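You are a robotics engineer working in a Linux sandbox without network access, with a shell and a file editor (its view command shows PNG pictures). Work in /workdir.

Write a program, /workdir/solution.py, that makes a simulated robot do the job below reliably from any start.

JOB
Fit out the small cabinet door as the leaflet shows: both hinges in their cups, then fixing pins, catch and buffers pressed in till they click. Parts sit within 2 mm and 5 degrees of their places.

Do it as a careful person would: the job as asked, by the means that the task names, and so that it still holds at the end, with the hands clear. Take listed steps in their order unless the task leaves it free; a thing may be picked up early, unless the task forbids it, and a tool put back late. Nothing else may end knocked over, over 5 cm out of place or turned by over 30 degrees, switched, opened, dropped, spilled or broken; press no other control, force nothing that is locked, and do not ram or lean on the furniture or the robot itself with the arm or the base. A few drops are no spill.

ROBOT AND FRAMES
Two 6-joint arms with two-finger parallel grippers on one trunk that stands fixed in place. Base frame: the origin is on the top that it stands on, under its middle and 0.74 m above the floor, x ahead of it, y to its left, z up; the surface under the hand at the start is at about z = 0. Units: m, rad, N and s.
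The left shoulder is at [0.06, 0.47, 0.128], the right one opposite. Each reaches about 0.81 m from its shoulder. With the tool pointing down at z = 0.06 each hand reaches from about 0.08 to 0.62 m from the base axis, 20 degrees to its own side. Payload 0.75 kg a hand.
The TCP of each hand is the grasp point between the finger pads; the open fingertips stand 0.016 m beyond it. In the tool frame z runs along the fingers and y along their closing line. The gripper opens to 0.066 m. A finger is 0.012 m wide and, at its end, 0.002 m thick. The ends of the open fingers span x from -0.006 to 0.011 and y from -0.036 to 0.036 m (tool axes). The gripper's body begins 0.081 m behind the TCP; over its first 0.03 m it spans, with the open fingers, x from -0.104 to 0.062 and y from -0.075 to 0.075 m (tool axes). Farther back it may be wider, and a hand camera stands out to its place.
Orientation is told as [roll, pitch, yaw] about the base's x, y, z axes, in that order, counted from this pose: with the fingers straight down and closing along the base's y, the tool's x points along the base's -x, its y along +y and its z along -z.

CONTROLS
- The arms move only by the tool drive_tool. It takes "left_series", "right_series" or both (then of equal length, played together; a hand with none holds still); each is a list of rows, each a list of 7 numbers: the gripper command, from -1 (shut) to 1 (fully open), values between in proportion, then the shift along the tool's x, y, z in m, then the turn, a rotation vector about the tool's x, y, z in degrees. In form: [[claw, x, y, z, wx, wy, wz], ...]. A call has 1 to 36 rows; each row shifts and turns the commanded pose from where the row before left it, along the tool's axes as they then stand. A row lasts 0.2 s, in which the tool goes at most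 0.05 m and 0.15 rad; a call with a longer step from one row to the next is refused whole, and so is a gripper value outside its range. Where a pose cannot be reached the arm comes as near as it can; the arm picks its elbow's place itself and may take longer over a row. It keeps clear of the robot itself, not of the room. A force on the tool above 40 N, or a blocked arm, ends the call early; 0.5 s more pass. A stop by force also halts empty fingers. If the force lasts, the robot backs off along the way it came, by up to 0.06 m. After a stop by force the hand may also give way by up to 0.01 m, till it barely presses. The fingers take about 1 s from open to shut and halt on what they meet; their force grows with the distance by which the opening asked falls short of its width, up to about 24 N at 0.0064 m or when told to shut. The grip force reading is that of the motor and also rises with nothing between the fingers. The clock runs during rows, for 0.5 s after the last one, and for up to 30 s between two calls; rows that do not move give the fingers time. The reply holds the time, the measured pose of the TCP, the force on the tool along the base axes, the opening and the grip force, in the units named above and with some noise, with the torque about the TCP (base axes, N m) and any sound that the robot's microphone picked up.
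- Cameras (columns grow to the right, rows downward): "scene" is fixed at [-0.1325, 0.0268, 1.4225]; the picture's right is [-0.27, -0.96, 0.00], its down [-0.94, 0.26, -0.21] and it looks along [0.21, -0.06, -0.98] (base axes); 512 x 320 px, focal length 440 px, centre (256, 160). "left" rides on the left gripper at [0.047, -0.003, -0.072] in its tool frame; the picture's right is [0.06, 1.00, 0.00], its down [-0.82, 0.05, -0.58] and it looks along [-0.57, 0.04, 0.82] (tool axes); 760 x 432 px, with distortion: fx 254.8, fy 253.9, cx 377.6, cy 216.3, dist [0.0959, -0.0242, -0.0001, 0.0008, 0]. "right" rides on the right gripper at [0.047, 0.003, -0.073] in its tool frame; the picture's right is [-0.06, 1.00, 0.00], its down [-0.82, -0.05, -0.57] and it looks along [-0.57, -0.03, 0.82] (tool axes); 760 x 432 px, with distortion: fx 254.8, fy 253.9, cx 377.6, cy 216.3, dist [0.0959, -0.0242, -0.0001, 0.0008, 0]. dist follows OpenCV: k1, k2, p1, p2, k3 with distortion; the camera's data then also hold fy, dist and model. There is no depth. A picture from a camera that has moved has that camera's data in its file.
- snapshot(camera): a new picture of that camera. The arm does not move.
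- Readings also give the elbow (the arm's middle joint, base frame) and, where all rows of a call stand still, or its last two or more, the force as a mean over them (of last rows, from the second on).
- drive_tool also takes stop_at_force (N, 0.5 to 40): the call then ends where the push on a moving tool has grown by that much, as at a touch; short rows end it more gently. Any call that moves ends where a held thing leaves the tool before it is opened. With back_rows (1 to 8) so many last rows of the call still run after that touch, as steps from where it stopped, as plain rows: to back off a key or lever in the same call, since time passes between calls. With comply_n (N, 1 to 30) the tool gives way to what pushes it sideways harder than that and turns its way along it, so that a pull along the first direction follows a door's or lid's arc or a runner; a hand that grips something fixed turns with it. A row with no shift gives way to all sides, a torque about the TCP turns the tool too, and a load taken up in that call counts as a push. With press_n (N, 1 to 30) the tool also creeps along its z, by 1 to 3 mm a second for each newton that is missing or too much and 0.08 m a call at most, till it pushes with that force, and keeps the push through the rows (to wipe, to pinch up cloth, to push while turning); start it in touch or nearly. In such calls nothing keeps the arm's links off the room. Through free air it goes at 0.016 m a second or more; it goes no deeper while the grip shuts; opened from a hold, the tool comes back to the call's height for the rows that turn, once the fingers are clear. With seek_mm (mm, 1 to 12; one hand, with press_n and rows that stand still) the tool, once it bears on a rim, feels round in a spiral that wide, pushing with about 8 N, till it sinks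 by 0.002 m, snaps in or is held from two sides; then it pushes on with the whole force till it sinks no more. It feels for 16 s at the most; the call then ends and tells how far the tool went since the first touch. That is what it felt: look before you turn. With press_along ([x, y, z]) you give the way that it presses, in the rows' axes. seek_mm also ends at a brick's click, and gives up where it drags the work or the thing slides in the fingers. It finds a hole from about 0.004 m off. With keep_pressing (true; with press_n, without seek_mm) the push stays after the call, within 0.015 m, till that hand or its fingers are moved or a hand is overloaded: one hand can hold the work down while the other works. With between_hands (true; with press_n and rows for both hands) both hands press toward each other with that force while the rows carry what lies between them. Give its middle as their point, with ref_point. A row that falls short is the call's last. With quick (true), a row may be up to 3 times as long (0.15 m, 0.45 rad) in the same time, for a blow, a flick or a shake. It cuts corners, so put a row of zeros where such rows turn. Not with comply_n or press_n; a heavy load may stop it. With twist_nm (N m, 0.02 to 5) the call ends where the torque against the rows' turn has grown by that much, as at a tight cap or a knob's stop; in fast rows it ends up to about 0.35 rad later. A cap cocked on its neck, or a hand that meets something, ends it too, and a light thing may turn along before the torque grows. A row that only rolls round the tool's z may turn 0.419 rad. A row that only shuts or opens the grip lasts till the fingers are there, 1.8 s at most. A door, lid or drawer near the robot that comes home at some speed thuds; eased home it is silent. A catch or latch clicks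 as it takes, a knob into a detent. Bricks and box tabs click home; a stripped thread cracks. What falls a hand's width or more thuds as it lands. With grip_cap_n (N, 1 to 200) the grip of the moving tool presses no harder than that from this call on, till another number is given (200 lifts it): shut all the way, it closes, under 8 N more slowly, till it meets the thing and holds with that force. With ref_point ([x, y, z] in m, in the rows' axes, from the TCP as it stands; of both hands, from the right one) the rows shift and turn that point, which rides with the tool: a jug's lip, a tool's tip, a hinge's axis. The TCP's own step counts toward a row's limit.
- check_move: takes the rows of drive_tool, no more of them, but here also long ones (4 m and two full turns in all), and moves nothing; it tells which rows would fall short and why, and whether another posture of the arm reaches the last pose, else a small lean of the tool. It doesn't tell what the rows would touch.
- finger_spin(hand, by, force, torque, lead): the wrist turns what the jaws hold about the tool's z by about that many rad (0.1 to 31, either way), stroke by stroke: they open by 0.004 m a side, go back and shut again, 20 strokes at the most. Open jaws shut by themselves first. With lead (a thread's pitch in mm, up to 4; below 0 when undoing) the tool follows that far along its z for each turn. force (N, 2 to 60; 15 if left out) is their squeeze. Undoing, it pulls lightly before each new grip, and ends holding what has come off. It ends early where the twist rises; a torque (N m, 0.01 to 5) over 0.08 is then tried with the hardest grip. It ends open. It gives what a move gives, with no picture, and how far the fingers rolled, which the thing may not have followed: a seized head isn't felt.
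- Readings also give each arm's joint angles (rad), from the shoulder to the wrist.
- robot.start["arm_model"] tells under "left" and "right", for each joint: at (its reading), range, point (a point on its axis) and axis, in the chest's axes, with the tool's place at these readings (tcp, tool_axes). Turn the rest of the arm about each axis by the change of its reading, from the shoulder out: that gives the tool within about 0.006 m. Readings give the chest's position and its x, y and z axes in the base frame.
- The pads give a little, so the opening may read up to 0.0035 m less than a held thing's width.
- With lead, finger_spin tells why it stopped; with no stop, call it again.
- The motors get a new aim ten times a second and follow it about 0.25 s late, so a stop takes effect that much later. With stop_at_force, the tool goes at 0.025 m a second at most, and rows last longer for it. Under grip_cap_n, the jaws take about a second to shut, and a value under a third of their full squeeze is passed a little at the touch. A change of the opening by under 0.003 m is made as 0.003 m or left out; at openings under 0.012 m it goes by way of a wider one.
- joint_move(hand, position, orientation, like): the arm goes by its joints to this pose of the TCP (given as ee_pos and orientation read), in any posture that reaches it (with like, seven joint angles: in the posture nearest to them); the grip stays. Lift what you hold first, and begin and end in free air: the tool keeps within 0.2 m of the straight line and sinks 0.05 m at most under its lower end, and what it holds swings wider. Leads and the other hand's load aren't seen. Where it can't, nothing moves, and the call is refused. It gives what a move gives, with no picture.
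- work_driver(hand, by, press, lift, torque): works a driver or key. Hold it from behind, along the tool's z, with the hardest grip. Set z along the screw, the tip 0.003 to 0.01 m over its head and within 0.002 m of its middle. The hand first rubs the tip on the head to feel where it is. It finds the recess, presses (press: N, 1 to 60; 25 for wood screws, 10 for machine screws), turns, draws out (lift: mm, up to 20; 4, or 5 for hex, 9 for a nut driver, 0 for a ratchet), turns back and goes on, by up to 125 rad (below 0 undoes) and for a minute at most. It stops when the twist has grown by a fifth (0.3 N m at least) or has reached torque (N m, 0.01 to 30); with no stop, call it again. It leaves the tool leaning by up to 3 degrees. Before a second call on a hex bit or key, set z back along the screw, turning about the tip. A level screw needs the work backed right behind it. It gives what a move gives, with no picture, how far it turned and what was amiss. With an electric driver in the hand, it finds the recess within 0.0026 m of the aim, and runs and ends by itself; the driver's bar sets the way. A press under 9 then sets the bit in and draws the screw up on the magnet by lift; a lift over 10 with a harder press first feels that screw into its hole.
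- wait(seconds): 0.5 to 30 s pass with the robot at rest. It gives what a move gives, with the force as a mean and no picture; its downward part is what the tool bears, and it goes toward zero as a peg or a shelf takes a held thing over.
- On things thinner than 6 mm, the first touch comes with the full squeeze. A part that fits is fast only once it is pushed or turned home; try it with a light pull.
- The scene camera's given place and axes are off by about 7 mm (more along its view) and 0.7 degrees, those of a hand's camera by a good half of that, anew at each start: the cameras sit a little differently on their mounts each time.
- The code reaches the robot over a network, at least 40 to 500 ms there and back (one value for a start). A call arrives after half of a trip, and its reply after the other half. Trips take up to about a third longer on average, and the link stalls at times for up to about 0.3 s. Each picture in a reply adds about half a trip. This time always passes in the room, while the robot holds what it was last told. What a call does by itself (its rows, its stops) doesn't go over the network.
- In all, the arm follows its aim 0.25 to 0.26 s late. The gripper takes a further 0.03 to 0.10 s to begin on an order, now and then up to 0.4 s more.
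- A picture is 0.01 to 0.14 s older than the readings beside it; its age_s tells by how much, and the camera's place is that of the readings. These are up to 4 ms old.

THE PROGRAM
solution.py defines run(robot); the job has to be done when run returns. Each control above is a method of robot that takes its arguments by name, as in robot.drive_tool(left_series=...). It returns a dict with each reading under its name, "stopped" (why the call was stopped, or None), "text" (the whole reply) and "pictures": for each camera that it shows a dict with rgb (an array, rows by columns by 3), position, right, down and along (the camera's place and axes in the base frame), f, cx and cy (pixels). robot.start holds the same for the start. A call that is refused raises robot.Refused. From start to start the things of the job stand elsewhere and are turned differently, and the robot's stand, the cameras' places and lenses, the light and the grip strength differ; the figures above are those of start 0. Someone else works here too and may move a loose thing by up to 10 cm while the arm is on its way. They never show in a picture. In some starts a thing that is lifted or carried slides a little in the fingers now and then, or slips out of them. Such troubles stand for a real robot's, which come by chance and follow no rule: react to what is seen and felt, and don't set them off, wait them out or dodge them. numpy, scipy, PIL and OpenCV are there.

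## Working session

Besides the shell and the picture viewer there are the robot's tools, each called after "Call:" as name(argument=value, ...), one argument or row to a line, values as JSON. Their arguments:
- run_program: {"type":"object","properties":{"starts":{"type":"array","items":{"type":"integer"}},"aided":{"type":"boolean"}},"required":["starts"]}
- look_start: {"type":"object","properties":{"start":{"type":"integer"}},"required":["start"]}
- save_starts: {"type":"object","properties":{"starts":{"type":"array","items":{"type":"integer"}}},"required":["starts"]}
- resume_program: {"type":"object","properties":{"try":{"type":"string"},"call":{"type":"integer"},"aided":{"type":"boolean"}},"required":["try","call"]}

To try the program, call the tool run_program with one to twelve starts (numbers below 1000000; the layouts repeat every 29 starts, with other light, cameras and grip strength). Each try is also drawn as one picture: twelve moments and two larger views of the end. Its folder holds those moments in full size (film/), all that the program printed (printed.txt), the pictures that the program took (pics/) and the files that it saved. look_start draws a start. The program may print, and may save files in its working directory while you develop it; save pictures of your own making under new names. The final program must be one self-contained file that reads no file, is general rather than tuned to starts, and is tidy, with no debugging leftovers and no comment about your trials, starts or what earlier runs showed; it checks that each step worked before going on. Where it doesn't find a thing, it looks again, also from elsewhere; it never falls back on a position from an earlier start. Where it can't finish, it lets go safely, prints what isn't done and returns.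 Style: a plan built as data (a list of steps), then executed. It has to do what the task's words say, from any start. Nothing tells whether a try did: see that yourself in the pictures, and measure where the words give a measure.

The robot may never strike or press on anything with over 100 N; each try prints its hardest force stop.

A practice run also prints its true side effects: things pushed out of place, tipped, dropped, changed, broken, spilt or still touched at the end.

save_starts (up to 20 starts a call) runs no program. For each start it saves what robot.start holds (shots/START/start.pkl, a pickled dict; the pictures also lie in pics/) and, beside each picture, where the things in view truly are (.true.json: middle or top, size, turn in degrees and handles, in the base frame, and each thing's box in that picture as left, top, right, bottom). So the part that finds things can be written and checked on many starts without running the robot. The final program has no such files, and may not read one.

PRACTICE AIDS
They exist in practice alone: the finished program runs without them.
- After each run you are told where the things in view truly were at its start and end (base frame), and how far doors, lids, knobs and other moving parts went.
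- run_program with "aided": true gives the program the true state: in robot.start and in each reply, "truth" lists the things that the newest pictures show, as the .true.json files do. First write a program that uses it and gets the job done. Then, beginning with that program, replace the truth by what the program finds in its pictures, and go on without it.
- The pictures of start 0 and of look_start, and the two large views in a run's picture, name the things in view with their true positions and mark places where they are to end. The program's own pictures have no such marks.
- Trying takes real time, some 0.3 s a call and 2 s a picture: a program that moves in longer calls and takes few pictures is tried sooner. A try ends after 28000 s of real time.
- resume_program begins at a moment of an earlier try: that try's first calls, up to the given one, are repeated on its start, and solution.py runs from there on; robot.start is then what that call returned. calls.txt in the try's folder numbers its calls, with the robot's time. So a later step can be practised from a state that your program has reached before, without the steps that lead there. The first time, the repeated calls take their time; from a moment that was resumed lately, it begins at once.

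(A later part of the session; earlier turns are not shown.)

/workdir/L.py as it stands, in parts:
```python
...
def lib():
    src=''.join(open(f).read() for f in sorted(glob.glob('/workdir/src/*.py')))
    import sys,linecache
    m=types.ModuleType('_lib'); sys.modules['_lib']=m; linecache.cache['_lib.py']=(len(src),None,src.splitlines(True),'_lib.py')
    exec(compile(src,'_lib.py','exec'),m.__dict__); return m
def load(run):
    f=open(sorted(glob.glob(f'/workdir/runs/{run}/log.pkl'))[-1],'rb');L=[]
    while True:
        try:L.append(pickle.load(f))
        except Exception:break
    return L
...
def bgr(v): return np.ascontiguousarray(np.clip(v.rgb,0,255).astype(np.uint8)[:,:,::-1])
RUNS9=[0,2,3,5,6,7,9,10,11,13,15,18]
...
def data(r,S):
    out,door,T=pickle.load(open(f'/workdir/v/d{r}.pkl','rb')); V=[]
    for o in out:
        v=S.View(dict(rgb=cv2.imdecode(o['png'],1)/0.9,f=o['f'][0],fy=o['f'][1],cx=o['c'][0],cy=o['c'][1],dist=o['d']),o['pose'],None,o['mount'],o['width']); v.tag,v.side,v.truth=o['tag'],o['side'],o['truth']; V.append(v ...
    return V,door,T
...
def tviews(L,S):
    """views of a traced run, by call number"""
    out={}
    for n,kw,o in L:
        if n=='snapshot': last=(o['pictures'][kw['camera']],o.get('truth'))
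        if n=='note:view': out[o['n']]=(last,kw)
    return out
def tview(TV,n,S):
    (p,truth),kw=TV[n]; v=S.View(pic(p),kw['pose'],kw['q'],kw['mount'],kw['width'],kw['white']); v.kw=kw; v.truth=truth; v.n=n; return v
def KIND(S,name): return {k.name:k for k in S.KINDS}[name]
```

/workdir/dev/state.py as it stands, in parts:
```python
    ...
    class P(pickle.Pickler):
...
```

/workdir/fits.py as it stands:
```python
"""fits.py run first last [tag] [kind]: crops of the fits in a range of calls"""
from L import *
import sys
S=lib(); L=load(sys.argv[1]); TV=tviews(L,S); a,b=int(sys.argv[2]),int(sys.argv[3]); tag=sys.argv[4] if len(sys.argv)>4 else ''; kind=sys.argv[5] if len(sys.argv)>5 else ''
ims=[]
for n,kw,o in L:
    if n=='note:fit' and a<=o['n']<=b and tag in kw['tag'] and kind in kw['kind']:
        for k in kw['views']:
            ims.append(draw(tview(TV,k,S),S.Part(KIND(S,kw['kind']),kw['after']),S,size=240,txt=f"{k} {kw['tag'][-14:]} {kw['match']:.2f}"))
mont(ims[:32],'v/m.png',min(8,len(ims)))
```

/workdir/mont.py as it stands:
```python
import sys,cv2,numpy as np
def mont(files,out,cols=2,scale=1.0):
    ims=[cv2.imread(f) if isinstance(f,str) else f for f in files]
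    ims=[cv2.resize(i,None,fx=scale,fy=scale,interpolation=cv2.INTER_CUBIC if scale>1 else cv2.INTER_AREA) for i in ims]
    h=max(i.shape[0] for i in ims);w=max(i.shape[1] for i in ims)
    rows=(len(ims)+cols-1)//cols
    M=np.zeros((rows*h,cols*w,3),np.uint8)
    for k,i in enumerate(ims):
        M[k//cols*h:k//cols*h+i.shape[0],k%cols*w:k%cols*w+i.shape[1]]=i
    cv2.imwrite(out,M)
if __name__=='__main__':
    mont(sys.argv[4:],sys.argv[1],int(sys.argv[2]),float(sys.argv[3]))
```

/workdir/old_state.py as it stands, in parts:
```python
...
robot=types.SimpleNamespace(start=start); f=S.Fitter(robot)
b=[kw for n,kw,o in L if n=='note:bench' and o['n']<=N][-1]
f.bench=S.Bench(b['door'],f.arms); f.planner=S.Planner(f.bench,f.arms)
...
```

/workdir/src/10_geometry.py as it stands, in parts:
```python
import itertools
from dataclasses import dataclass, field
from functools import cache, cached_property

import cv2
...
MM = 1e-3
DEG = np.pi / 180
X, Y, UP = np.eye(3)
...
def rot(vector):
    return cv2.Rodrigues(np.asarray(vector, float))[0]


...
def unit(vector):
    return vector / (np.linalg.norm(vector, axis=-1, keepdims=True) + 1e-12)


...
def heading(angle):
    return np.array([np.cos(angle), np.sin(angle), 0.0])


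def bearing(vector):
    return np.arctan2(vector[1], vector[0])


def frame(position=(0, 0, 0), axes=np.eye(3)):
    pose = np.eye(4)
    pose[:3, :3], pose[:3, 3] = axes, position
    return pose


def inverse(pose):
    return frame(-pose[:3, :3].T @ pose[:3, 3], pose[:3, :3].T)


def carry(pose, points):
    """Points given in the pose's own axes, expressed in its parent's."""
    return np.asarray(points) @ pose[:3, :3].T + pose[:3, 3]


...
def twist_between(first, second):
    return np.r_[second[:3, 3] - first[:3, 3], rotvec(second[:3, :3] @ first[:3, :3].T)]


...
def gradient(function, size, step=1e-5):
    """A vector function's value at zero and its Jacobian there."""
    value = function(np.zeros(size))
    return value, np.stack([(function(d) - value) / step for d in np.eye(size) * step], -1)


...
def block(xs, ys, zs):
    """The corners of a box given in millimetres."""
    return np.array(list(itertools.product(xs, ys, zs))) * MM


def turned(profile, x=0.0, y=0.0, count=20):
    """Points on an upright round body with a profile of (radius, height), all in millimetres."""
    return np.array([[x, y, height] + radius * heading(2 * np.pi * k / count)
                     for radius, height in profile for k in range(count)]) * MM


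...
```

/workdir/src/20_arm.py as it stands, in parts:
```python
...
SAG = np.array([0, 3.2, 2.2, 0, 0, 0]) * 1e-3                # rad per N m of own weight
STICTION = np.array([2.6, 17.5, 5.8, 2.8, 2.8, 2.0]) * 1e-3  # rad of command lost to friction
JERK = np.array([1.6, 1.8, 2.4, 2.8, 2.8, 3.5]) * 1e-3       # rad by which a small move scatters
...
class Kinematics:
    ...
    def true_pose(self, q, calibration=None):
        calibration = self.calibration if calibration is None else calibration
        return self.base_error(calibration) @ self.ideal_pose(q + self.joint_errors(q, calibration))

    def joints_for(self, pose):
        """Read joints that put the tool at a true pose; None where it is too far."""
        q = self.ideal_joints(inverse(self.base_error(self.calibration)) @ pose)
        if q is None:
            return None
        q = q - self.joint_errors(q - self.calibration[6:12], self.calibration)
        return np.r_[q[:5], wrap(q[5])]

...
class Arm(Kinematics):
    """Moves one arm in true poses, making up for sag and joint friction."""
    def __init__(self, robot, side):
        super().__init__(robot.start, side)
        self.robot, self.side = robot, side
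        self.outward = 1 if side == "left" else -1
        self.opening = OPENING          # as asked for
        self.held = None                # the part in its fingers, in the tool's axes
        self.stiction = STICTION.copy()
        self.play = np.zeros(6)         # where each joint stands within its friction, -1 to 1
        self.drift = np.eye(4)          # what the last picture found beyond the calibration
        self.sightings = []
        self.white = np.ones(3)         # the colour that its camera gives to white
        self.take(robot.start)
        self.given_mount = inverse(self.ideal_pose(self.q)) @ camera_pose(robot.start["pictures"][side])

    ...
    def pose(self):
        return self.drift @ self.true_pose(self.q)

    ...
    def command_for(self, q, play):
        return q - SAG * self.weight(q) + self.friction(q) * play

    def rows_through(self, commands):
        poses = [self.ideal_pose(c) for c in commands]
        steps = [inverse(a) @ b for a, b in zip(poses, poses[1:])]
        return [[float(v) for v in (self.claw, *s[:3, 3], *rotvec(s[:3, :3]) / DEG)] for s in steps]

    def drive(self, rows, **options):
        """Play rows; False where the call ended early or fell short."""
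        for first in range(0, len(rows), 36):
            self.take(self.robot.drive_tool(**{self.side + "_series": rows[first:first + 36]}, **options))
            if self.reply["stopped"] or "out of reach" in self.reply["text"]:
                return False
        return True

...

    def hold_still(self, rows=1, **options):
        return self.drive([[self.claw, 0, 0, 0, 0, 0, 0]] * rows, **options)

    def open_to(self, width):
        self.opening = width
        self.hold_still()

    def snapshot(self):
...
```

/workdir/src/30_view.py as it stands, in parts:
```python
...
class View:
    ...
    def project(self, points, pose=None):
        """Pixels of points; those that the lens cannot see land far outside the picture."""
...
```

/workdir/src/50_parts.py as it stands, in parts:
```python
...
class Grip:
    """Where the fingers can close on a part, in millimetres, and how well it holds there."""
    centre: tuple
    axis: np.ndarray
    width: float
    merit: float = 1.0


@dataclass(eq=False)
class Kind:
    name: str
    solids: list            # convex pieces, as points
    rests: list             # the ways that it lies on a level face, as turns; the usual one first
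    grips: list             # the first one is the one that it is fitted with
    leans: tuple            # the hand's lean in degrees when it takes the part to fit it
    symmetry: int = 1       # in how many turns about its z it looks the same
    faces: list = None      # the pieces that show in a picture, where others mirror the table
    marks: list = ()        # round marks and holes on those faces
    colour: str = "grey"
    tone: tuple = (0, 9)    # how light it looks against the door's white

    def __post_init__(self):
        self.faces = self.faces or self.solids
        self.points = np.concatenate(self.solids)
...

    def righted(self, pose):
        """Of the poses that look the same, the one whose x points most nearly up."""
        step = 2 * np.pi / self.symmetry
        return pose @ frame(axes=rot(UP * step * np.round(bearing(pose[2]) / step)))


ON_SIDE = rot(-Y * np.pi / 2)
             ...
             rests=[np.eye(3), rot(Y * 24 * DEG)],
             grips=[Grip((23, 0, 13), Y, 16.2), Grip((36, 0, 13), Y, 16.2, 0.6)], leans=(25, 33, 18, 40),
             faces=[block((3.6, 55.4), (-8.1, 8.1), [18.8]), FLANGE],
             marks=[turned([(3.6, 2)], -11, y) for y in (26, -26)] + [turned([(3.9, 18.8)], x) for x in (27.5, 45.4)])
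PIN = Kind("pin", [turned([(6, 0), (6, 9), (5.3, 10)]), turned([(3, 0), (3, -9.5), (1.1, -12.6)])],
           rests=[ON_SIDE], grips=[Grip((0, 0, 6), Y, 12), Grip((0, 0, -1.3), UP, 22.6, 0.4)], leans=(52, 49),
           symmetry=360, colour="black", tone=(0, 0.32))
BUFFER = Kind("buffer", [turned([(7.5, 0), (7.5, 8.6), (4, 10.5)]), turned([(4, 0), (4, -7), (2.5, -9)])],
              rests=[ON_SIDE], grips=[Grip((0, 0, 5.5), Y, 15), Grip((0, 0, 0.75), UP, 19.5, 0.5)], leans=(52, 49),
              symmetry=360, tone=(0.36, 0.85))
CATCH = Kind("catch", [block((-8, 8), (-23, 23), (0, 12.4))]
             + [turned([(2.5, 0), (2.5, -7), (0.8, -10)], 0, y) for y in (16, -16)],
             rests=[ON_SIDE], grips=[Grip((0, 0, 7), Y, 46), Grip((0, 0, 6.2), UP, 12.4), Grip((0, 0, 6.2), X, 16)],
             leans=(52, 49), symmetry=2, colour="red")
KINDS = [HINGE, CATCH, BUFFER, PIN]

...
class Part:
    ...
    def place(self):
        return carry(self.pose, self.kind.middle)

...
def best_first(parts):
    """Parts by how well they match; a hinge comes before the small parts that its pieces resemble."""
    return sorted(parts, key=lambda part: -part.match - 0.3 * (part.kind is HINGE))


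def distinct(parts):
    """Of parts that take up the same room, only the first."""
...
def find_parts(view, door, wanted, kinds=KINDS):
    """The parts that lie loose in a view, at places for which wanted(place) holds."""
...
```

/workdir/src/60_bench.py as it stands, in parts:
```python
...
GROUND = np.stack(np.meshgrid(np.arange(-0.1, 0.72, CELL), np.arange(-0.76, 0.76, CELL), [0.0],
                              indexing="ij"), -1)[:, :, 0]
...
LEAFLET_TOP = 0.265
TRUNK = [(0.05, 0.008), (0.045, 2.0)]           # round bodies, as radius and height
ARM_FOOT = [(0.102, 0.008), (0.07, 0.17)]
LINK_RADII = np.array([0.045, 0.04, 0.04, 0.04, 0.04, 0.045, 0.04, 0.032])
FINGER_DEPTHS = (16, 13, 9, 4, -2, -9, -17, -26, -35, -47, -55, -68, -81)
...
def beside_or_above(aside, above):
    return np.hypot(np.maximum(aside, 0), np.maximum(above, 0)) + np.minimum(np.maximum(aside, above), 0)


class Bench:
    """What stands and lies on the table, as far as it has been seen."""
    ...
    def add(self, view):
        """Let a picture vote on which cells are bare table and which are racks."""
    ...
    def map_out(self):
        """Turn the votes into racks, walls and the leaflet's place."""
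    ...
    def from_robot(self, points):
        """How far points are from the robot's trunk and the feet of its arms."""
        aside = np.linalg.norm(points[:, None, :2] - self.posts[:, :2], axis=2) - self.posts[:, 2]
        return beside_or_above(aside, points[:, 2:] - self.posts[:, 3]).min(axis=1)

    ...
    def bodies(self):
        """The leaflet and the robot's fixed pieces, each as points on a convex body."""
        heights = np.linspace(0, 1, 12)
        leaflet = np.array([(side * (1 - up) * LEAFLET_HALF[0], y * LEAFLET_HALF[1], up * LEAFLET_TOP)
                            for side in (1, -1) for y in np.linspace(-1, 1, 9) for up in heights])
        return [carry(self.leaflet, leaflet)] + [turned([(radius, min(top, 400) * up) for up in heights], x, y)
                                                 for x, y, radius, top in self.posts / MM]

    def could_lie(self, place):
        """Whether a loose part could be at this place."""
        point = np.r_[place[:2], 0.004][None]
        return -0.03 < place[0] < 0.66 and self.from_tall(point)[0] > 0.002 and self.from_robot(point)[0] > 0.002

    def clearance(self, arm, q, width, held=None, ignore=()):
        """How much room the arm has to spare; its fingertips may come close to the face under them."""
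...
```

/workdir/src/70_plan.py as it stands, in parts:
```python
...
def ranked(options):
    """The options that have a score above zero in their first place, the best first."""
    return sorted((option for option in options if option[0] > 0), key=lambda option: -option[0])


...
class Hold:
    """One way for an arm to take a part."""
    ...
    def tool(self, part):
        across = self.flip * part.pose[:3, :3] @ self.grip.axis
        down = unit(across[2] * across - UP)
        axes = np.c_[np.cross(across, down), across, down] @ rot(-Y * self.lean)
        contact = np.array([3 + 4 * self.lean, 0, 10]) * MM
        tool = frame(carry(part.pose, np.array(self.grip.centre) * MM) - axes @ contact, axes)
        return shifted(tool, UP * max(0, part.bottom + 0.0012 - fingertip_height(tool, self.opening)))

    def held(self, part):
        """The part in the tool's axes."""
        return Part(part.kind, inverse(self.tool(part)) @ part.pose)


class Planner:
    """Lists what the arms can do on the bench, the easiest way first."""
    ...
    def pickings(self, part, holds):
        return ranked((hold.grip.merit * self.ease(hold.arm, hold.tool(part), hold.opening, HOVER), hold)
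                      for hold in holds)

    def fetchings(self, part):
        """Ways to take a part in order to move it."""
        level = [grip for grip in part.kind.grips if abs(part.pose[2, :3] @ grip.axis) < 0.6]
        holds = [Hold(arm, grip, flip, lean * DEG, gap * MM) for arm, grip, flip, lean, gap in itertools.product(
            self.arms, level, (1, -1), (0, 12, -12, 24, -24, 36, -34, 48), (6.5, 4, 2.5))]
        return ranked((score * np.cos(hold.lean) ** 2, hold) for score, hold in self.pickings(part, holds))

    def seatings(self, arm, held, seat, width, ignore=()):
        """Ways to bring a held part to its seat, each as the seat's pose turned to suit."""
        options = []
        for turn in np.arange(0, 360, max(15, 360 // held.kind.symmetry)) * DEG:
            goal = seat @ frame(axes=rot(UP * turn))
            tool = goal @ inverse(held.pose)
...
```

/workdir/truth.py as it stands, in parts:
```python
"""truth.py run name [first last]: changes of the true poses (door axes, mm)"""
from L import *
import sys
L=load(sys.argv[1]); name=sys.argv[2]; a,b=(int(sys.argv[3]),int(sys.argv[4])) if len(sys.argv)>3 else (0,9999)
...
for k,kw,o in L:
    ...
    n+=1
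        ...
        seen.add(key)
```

```bash
cd /workdir && awk '$1>=615 && $1<=634' runs/012_start10/trace.txt | grep -v "  look \|look_in" | cut -c1-260 | head -24; python3 truth.py 012_start10 catch 612 640 all; python3 fits.py 012_start0 165 256 look_in_hand hinge
```

```text
 615    818    found catch@[207.8 -320.3 7.5] m1.00 yaw36 zx[1.0, 0.01, 0.07]; buffer@[192.1 -433.8 7.5] m0.94 yaw-5 zx[1.0, 0.02, -0.02]
 615    818    measure(catch@[207.8 -320.3 7.5] m1.00 yaw36 zx[1.0, 0.01, 0.07], )
 617    820     moved right [278.9 -318.9 53.0] az5 t48
 618    820     fit catch@[208.0 -320.0 7.6] m0.91 yaw36 zx[1.0, 0.01, 0.02] moved [0.2 0.2 0.1] [1.3, -2.3, -0.1]
 618    820     fit catch@[208.1 -319.9 8.0] m0.88 yaw37 zx[1.0, 0.0, -0.0] moved [0.2 0.1 -0.0] [0.0, -0.0, 0.1]
 618    820    measure -> catch@[208.1 -319.9 8.0] m0.88 yaw37 zx[1.0, 0.0, -0.0] 
 618    820   inspect -> catch@[208.1 -319.9 8.0] m0.88 yaw37 zx[1.0, 0.0, -0.0] 
 618    820   fitting_holds(catch@[208.1 -319.9 8.0] m0.88 yaw37 zx[1.0, 0.0, -0.0], [247.0 -23.1 18.0] az-180 t0) -> <4:<2:0.8545 hold(right (0, 0, 7) w46 f1 l52 g6.5)>> 0.0s
 618    820   stage(catch@[208.1 -319.9 8.0] m0.88 yaw37 zx[1.0, 0.0, -0.0], <4:<2:0.8545 hold(right (0, 0, 7) w46 f1 l52 g6.5)>>)
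 618    820    spots(catch@[208.1 -319.9 8.0] m0.88 yaw37 zx[1.0, 0.0, -0.0], <4:<2:0.8545 hold(right (0, 0, 7) w46 f1 l52 g6.5)>>) -> <216:<2:1.1196 [318.6 -21.3 26.0] az-90 t90>> 0.4s
 618    820    fetchings(catch@[208.1 -319.9 8.0] m0.88 yaw37 zx[1.0, 0.0, -0.0]) -> <36:<2:0.7719 hold(right (0, 0, 6.2) w12.4 f-1 l12 g6.5)>> 0.2s
 618    820    pick(catch@[208.1 -319.9 8.0] m0.88 yaw37 zx[1.0, 0.0, -0.0], <4:hold(right (0, 0, 6.2) w12.4 f-1 l12 g6.5)>)
 620    825     moved right [205.1 -324.3 40.6] az-53 t12
 621    825     fit catch@[208.5 -320.6 7.6] m0.79 yaw37 zx[1.0, -0.01, -0.05] moved [0.4 -0.6 -0.4] [1.4, -2.8, 0.4]
 622    827     settle([205.1 -325.3 34.1] az-54 t12) -> 0.0011 right[204.1 -324.7 34.1] w26.1 F[2.3, 2.6, -1.3]
 623    829     lower(right[204.1 -324.7 34.1] w26.1 F[2.3, 2.6, -1.3], [205.1 -325.3 22.1] az-54 t12) -> -0.0005 right[205.0 -325.5 21.6] w26.1 F[-0.3, -0.4, 1.7]
 623    829     settle([205.1 -325.3 21.1] az-54 t12) -> 0.0004 right[205.0 -325.5 21.6] w26.1 F[-0.3, -0.4, 1.7]
 624    829     lower(right[205.0 -325.5 21.6] w26.1 F[-0.3, -0.4, 1.7], [205.1 -325.3 18.1] az-54 t12) -> 0.0008 right[205.2 -325.1 19.0] w26.4 F[-1.8, -0.6, 9.0]
 625    830     drive 1  False right[201.5 -327.6 18.2] w16.8 F[3.4, -0.5, 3.6] ['stops so far: 1, the hardest at 51 N', 'stopped in row 1 (right hand): the force on the tool passed its limit at 51 N (the readings are from after the stop); the commanded pose i
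 625    830    !! pick the fingers did not close on the catch as they should
 625    830   !! stage the fingers did not close on the catch as they should
 625    830  !! fit the fingers did not close on the catch as they should
 625    830  recover()
 626    832   drive 1  True right[201.9 -327.2 18.5] w25.1 F[0.5, 1.6, 1.8] ['stops so far: 1, the hardest at 51 N']
625 press-in catch [-128. -300.  -10.] yaw -53.0 tilt 90 [0.0, 0.016] [0.046, 0.016, 0.023]
```

View /workdir/v/m.png

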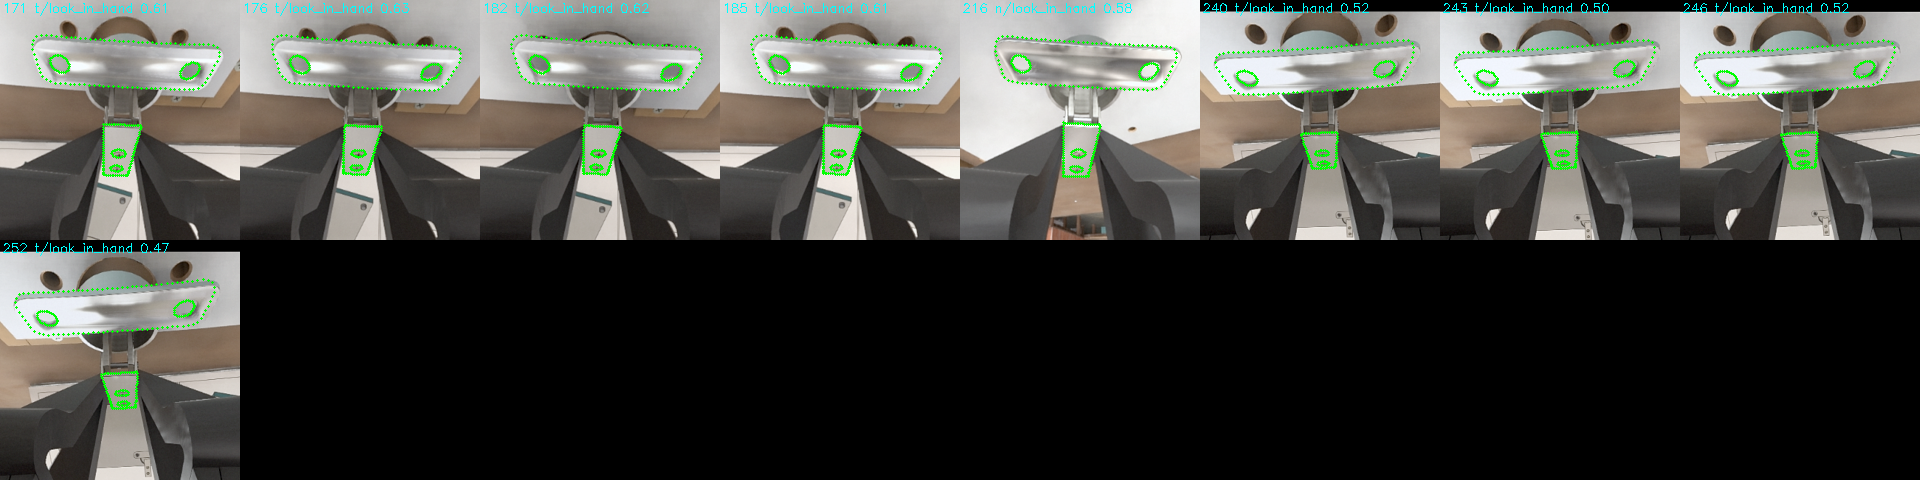

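```bash
cd /workdir && cat > mapview.py <<'E'
"""mapview.py run n ...: pictures with the rack map drawn at z=0 and z=18"""
from L import *
import sys
S=lib(); L=load(sys.argv[1]); TV=tviews(L,S); ims=[]
for k in map(int,sys.argv[2:]):
    b=[kw for n,kw,o in L if n=='note:bench' and o['n']<=k][-1]; G=S.GROUND[np.abs(b['racks'].astype(float)-0.001)<0.0004]
    v=tview(TV,k,S); im=(255*(bgr(v)/255.)**0.8).astype(np.uint8); cv2.putText(im,str(k),(5,420),0,0.7,(0,255,0))
    for z,c in((0,(255,0,0)),(0.018,(0,255,0))):
        for p in v.project(G+[0,0,z]):
            if abs(p).max()<800: cv2.circle(im,(int(p[0]),int(p[1])),1,c,-1)
    ims.append(im)
mont(ims,'v/m.png',min(2,len(ims)))
E
python3 mapview.py 012_start10 615 621
```

```text
(no output)
```

View /workdir/v/m.png

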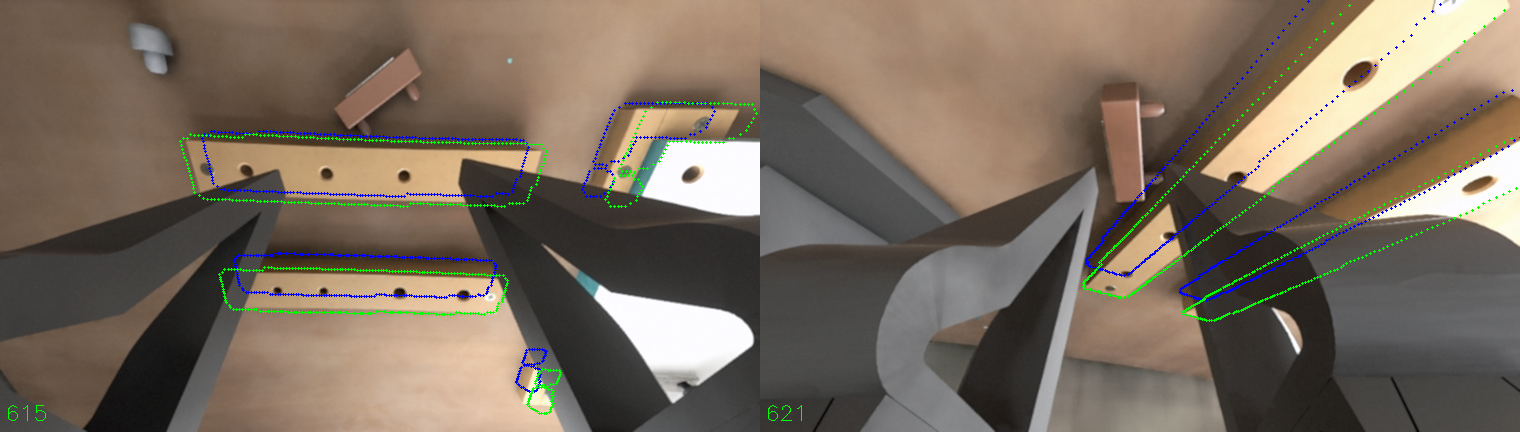

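```bash
cd /workdir && cp -r src /tmp/src_012 && python3 - <<'E'
import re
def sub(f,a,b,n=1):
    s=open(f).read(); assert s.count(a)>=1,(f,a); open(f,'w').write(s.replace(a,b) if n==0 else s.replace(a,b,n))
f='src/20_arm.py'
sub(f,"""STICTION = np""","""GIVE = np.array([3.2, 6.3, 3.2, 25, 25, 25]) * 1e-3          # rad per N m of a push
STICTION = np""")
sub(f,"""        self.stiction = STICTION.copy()
""","""        self.clicks = 0                 # how many it has heard
        self.stiction = STICTION.copy()
""")
sub(f,"""            if self.reply["stopped"] or "out""","""            self.clicks += bool(re.search(r"heard:.*(snap|click)", self.reply["text"]))
            if self.reply["stopped"] or "out""")
sub(f,"""    def hold_still(self, rows=1, **options):
        return self.drive([[self.claw, 0, 0, 0, 0, 0, 0]] * rows, **options)

    def open_to(self, width):
        self.opening = width
        self.hold_still()
""",'''    def push(self, point, most):
        """Push straight down with a point of the tool, harder step by step, till a click or that force.

        Each joint is commanded ahead by what it yields, so the point does not wander. Gives where it got to.
        """
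        start, clicks = carry(self.pose, point), self.clicks
        command = self.command_for(self.q, self.play)
        for _ in range(18):
            tip = self.pose @ frame(point)
            slope = gradient(lambda d: twist_between(tip, self.drift @ self.true_pose(self.q + d) @ frame(point)), 6)[1]
            back = np.r_[0.6 * (start - tip[:3, 3])[:2], np.zeros(4)]
            change = np.linalg.solve(slope, back) - 3.0 * GIVE * slope[2]
            done = self.drive(self.rows_through(np.linspace(command, command + change, 3)))
            command = command + change
            if not done or self.clicks > clicks or self.force[2] > most or start[2] - tip[2, 3] > 0.016:
                break
        reached, self.play = carry(self.pose, point), np.zeros(6)
        if done:
            self.drive(self.rows_through(np.linspace(command, self.command_for(self.q, 0), 4)))
        return reached

    def open_to(self, width):
        self.opening = width
        return self.drive([[self.claw, 0, 0, 0, 0, 0, 0]])
''')
sub('src/10_geometry.py',"import itertools\nfrom dataclasses import dataclass, field\n","import itertools\nimport re\nfrom dataclasses import dataclass\n")

f='src/60_bench.py'
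sub(f,"""TRUNK = [(0.05, 0.008), (0.045, 2.0)]           # round bodies, as radius and height
ARM_FOOT = [(0.102, 0.008), (0.07, 0.17)]
""","""# The robot's round pieces: radius and height to keep clear of, and the radius that shows at the top.
TRUNK = [(0.05, 0.008, 0.05), (0.045, 2.0, 0.045)]
ARM_FOOT = [(0.107, 0.082, 0.07), (0.064, 0.11, 0.06), (0.04, 0.17, 0.04)]
""")
sub(f,"self.posts[:, 2]\n        return beside_or_above(aside, points[:, 2:] - self.posts[:, 3])","self.posts[:, 2]\n        return beside_or_above(aside, points[:, 2:] - self.posts[:, 3])")
sub(f,"""        return [carry(self.leaflet, leaflet)] + [turned([(radius, min(top, 400) * up) for up in heights], x, y)
                                                 for x, y, radius, top in self.posts / MM]
""","""        posts = [turned(np.linspace((radius - 4, 0), (shown, min(top, 400)), 12), x, y)
                 for x, y, radius, top, shown in self.posts / MM]
        return [carry(self.leaflet, leaflet), *posts]
""")
sub(f,"self.from_robot(point)[0] > 0.002","self.from_robot(point)[0] > -0.002")

f='src/50_parts.py'
sub(f,'''    merit: float = 1.0

''','''    merit: float = 1.0


def round_grips(head, shaft, length, middle):
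    """Grips on a round part that lies with its x up, given its diameters; the lesser ones are for tight places."""
    places = ((5.5, head, 1.0), (0, head, 0.45), (10.5, head, 0.4), (-9.5, shaft, 0.3))
    rolls = ((0, 1.0), (13, 0.6), (-13, 0.6), (24, 0.3), (-24, 0.3))
    return ([Grip((0, 0, z), heading((90 + roll) * DEG), width, merit * upright)
             for z, width, merit in places for roll, upright in rolls]
            + [Grip((0, y, middle), UP, length, merit) for y, merit in ((0, 0.4), (2.5, 0.2), (-2.5, 0.2))])

''')
sub(f,"""    rests: list             # the ways that it lies on a level face, as turns; the usual one first
""","""    rests: list             # the ways that it lies on a level face, as turns; the usual one first
""")
sub(f,"""    symmetry: int = 1 ""","""    proud: float = 0.0      # how far it stands out of its seat till it is pressed
    symmetry: int = 1 """)
sub(f,"""             grips=[Grip((23, 0, 13), Y, 16.2), Grip((36, 0, 13), Y, 16.2, 0.6)], leans=(25, 33, 18, 40),
""","""             grips=[Grip((x, 0, 13), Y, 16.2, merit) for x, merit in ((23, 1.0), (36, 0.6), (48, 0.3))],
             leans=(25, 19, 30, 12),
""")
sub(f,"""           rests=[ON_SIDE], grips=[Grip((0, 0, 6), Y, 12), Grip((0, 0, -1.3), UP, 22.6, 0.4)], leans=(52, 49),
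""","""           rests=[ON_SIDE], grips=round_grips(12, 6, 22.6, -1.3), leans=(52, 49), proud=0.0065,
""")
sub(f,"""              rests=[ON_SIDE], grips=[Grip((0, 0, 5.5), Y, 15), Grip((0, 0, 0.75), UP, 19.5, 0.5)], leans=(52, 49),
""","""              rests=[ON_SIDE], grips=round_grips(15, 8, 19.5, 0.75), leans=(52, 49), proud=0.0025,
""")
sub(f,"""CATCH = Kind("catch", [block((-8, 8), (-23, 23), (0, 12.4))]
             + [turned([(2.5, 0), (2.5, -7), (0.8, -10)], 0, y) for y in (16, -16)],
             rests=[ON_SIDE], grips=[Grip((0, 0, 7), Y, 46), Grip((0, 0, 6.2), UP, 12.4), Grip((0, 0, 6.2), X, 16)],
             leans=(52, 49), symmetry=2, colour="red")
""","""CATCH_CASE = [block((-8, 8), (-23, 23), (0, 12.4)), *(turned([(2.5, 0), (2.5, -7), (0.8, -10)], 0, y) for y in (16, -16))]
CATCH = Kind("catch", [*CATCH_CASE, block((-5, 5), (-14, 14), (12.4, 13.6))], rests=[ON_SIDE],
             grips=[Grip((0, 0, 7), Y, 46), Grip((0, 0, 6.8), UP, 13.6), Grip((0, 0, 6.2), X, 16),
                    Grip((0, 0, 1), Y, 46, 0.4), Grip((0, 0, 12), Y, 46, 0.4),
                    *(Grip((0, y, 1.8), UP, 23.6, 0.3) for y in (16, -16))],
             leans=(52, 49), proud=0.003, symmetry=2, faces=CATCH_CASE, colour="red")
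""")
sub(f,'''    def righted(self, pose):
        """Of the poses that look the same, the one whose x points most nearly up."""
        step = 2 * np.pi / self.symmetry
        return pose @ frame(axes=rot(UP * step * np.round(bearing(pose[2]) / step)))
''','''    def righted(self, pose, up=UP):
        """Of the poses that look the same, the one whose x points most nearly up."""
        step = 2 * np.pi / self.symmetry
        return pose @ frame(axes=rot(UP * step * np.round(bearing(up @ pose[:3, :3]) / step)))
''')
f='src/70_plan.py'
sub(f,"""        return Part(part.kind, inverse(self.tool(part)) @ part.pose)
""","""        return Part(part.kind, part.kind.righted(inverse(self.tool(part)) @ part.pose, -UP))
""")
sub(f,'''        """Ways to take a part in order to move it."""
        level = [grip for grip in part.kind.grips if abs(part.pose[2, :3] @ grip.axis) < 0.6]
        holds = [Hold(arm, grip, flip, lean * DEG, gap * MM) for arm, grip, flip, lean, gap in itertools.product(
            self.arms, level, (1, -1), (0, 12, -12, 24, -24, 36, -34, 48), (6.5, 4, 2.5))]
        return ranked((score * np.cos(hold.lean) ** 2, hold) for score, hold in self.pickings(part, holds))
''','''        """Ways to take a part in order to move it."""
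        options = []
        level = [grip for grip in part.kind.grips if abs(part.pose[2, :3] @ grip.axis) < 0.6]
        for grip in sorted(level, key=lambda grip: -grip.merit):
            if sum(score > grip.merit for score, _ in options) >= 6:
                break
            for arm, flip, lean in itertools.product(self.arms, (1, -1), (0, 12, -12, 24, -24, 36, -34, 48, -42)):
                holds = [Hold(arm, grip, flip, lean * DEG, gap * MM) for gap in (6.5, 4, 2.5)]
                options += [(score * np.cos(lean * DEG) ** 2, hold) for score, hold in self.pickings(part, holds)[:1]]
        return ranked(options)
''')
E
cat > an22.py <<'E'
"""how the parts of a layout can be fetched"""
from L import *
import time,sys
S=lib(); DEG=S.DEG
st=pickle.load(open('shots/0/start.pkl','rb'))
class R: start=st
arms=[S.Arm(R,s) for s in('left','right')]
for r in [int(a) for a in sys.argv[1:]] or RUNS9:
    try: B,P=pickle.load(open(f'v/b{r}.pkl','rb')),None
    except Exception: B=None
    V,door,T=data(r,S); b=S.Bench(door,arms)
    if B is None:
        for v in V:
            if v.tag=='survey': b.add(v)
        b.map_out(); found=[]
        for v in V:
            if v.tag=='survey': found+=S.find_parts(v,door,lambda p:S.unit(p-v.pose[:3,3])[2]<-0.55 and b.could_lie(p))
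        B=dict(from_racks=b.from_racks,from_walls=b.from_walls,leaflet=b.leaflet,leaflet_width=b.leaflet_width),[(p.kind.name,p.pose,p.match) for p in S.distinct(S.best_first(found)) if p.match>0.6]
        pickle.dump(B,open(f'v/b{r}.pkl','wb'))
    b.__dict__.update(B[0]); b.loose=[S.Part(KIND(S,k),p,m) for k,p,m in B[1]]; P=S.Planner(b,arms); out=[]
    for p in b.loose:
        p.pose=p.kind.righted(p.pose); t0=time.time(); F=P.fetchings(p); h=F and F[0][1]
        if not F or F[0][0]<0.5: out.append(f"\n   {p.kind.name} {(p.place[:2]*1000).round()} n{len(F)} "+(f"{F[0][0]:.2f} {h.grip.centre} {h.grip.axis.round(1)} l{h.lean/DEG:.0f} g{h.gap*1000:.1f} room {b.clearance(h.arm,h.arm.joints_for(h.tool(p)),h.opening)*1000:.1f}" if F else '')+f' {time.time()-t0:.1f}s')
    print(r,len(b.loose),*out)
E
time python3 an22.py
```

```text
0 9 
   buffer [ 373. -158.] n86 0.25 (0, 0, 5.5) [0. 1. 0.] l-34 g2.5 room 2.5 2.2s 
   pin [142.  72.] n41 0.32 (0, 0, 5.5) [-0.2  1.   0. ] l0 g6.5 room 4.8 0.6s 
   catch [141. -97.] n19 0.19 (0, 0, 6.8) [0. 0. 1.] l24 g2.5 room 2.1 0.5s 
   pin [ 184. -427.] n61 0.31 (0, 0, 5.5) [-0.2  1.   0. ] l-34 g6.5 room 4.6 1.8s 
   buffer [373. 363.] n0  2.7s
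2 12 
   hinge [ 81. 135.] n0  0.1s 
   buffer [407. 222.] n28 0.14 (0, 0, 0.75) [0. 0. 1.] l0 g6.5 room 2.4 2.7s 
   buffer [427. 247.] n21 0.47 (0, 0, 5.5) [0.2 1.  0. ] l0 g6.5 room 4.8 1.1s 
   buffer [102. 105.] n49 0.15 (0, 0, 5.5) [-0.2  1.   0. ] l36 g6.5 room 2.6 1.9s
3 9 
   hinge [ 63. 147.] n0  0.1s 
   pin [ 83. -21.] n61 0.30 (0, 0, 5.5) [0. 1. 0.] l48 g6.5 room 5.2 1.0s 
   pin [  98. -134.] n61 0.26 (0, 0, -1.3) [0. 0. 1.] l-24 g6.5 room 5.2 0.9s
5 8 
   buffer [ 211. -338.] n63 0.30 (0, 0, 5.5) [0. 1. 0.] l-24 g2.5 room 2.5 1.7s 
   pin [ 267. -441.] n57 0.35 (0, 0, 5.5) [0. 1. 0.] l-12 g2.5 room 2.5 0.8s
6 9 
   pin [  69. -132.] n49 0.27 (0, 0, 5.5) [0.2 1.  0. ] l-34 g6.5 room 4.7 0.9s 
   pin [112. -29.] n66 0.22 (0, 0, 5.5) [-0.2  1.   0. ] l-34 g6.5 room 4.5 1.0s
7 8 
   buffer [ 215. -316.] n34 0.16 (0, 0, -9.5) [0. 1. 0.] l-12 g6.5 room 3.6 2.1s
9 8 
   buffer [177. 353.] n3 0.04 (0, 0, -9.5) [0. 1. 0.] l0 g2.5 room 1.3 2.5s
10 10 
   pin [ 73. -72.] n33 0.17 (0, 0, -1.3) [0. 0. 1.] l-34 g6.5 room 5.2 1.1s 
   pin [ 361. -378.] n104 0.32 (0, 0, -1.3) [0. 0. 1.] l-12 g6.5 room 5.2 2.5s 
   buffer [439. 372.] n18 0.12 (0, 0, 0.75) [0. 0. 1.] l0 g6.5 room 2.2 3.2s
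11 11 
   hinge [110. 131.] n6 0.36 (23, 0, 13) [0. 1. 0.] l-42 g6.5 room 6.5 0.1s 
   buffer [137. 159.] n35 0.13 (0, 0, 5.5) [0.4 0.9 0. ] l0 g6.5 room 2.9 2.2s
13 8 
   buffer [154. -24.] n45 0.11 (0, 0, 5.5) [0. 1. 0.] l24 g2.5 room 1.8 2.1s 
   pin [ 161. -215.] n47 0.20 (0, 0, -9.5) [0. 1. 0.] l12 g6.5 room 4.3 1.8s
15 9
18 9 
   buffer [ 362. -326.] n47 0.07 (0, 0, -9.5) [0. 1. 0.] l-12 g2.5 room 1.9 2.7s
real	3m57.237s
user	3m50.252s
sys	0m1.316s
```

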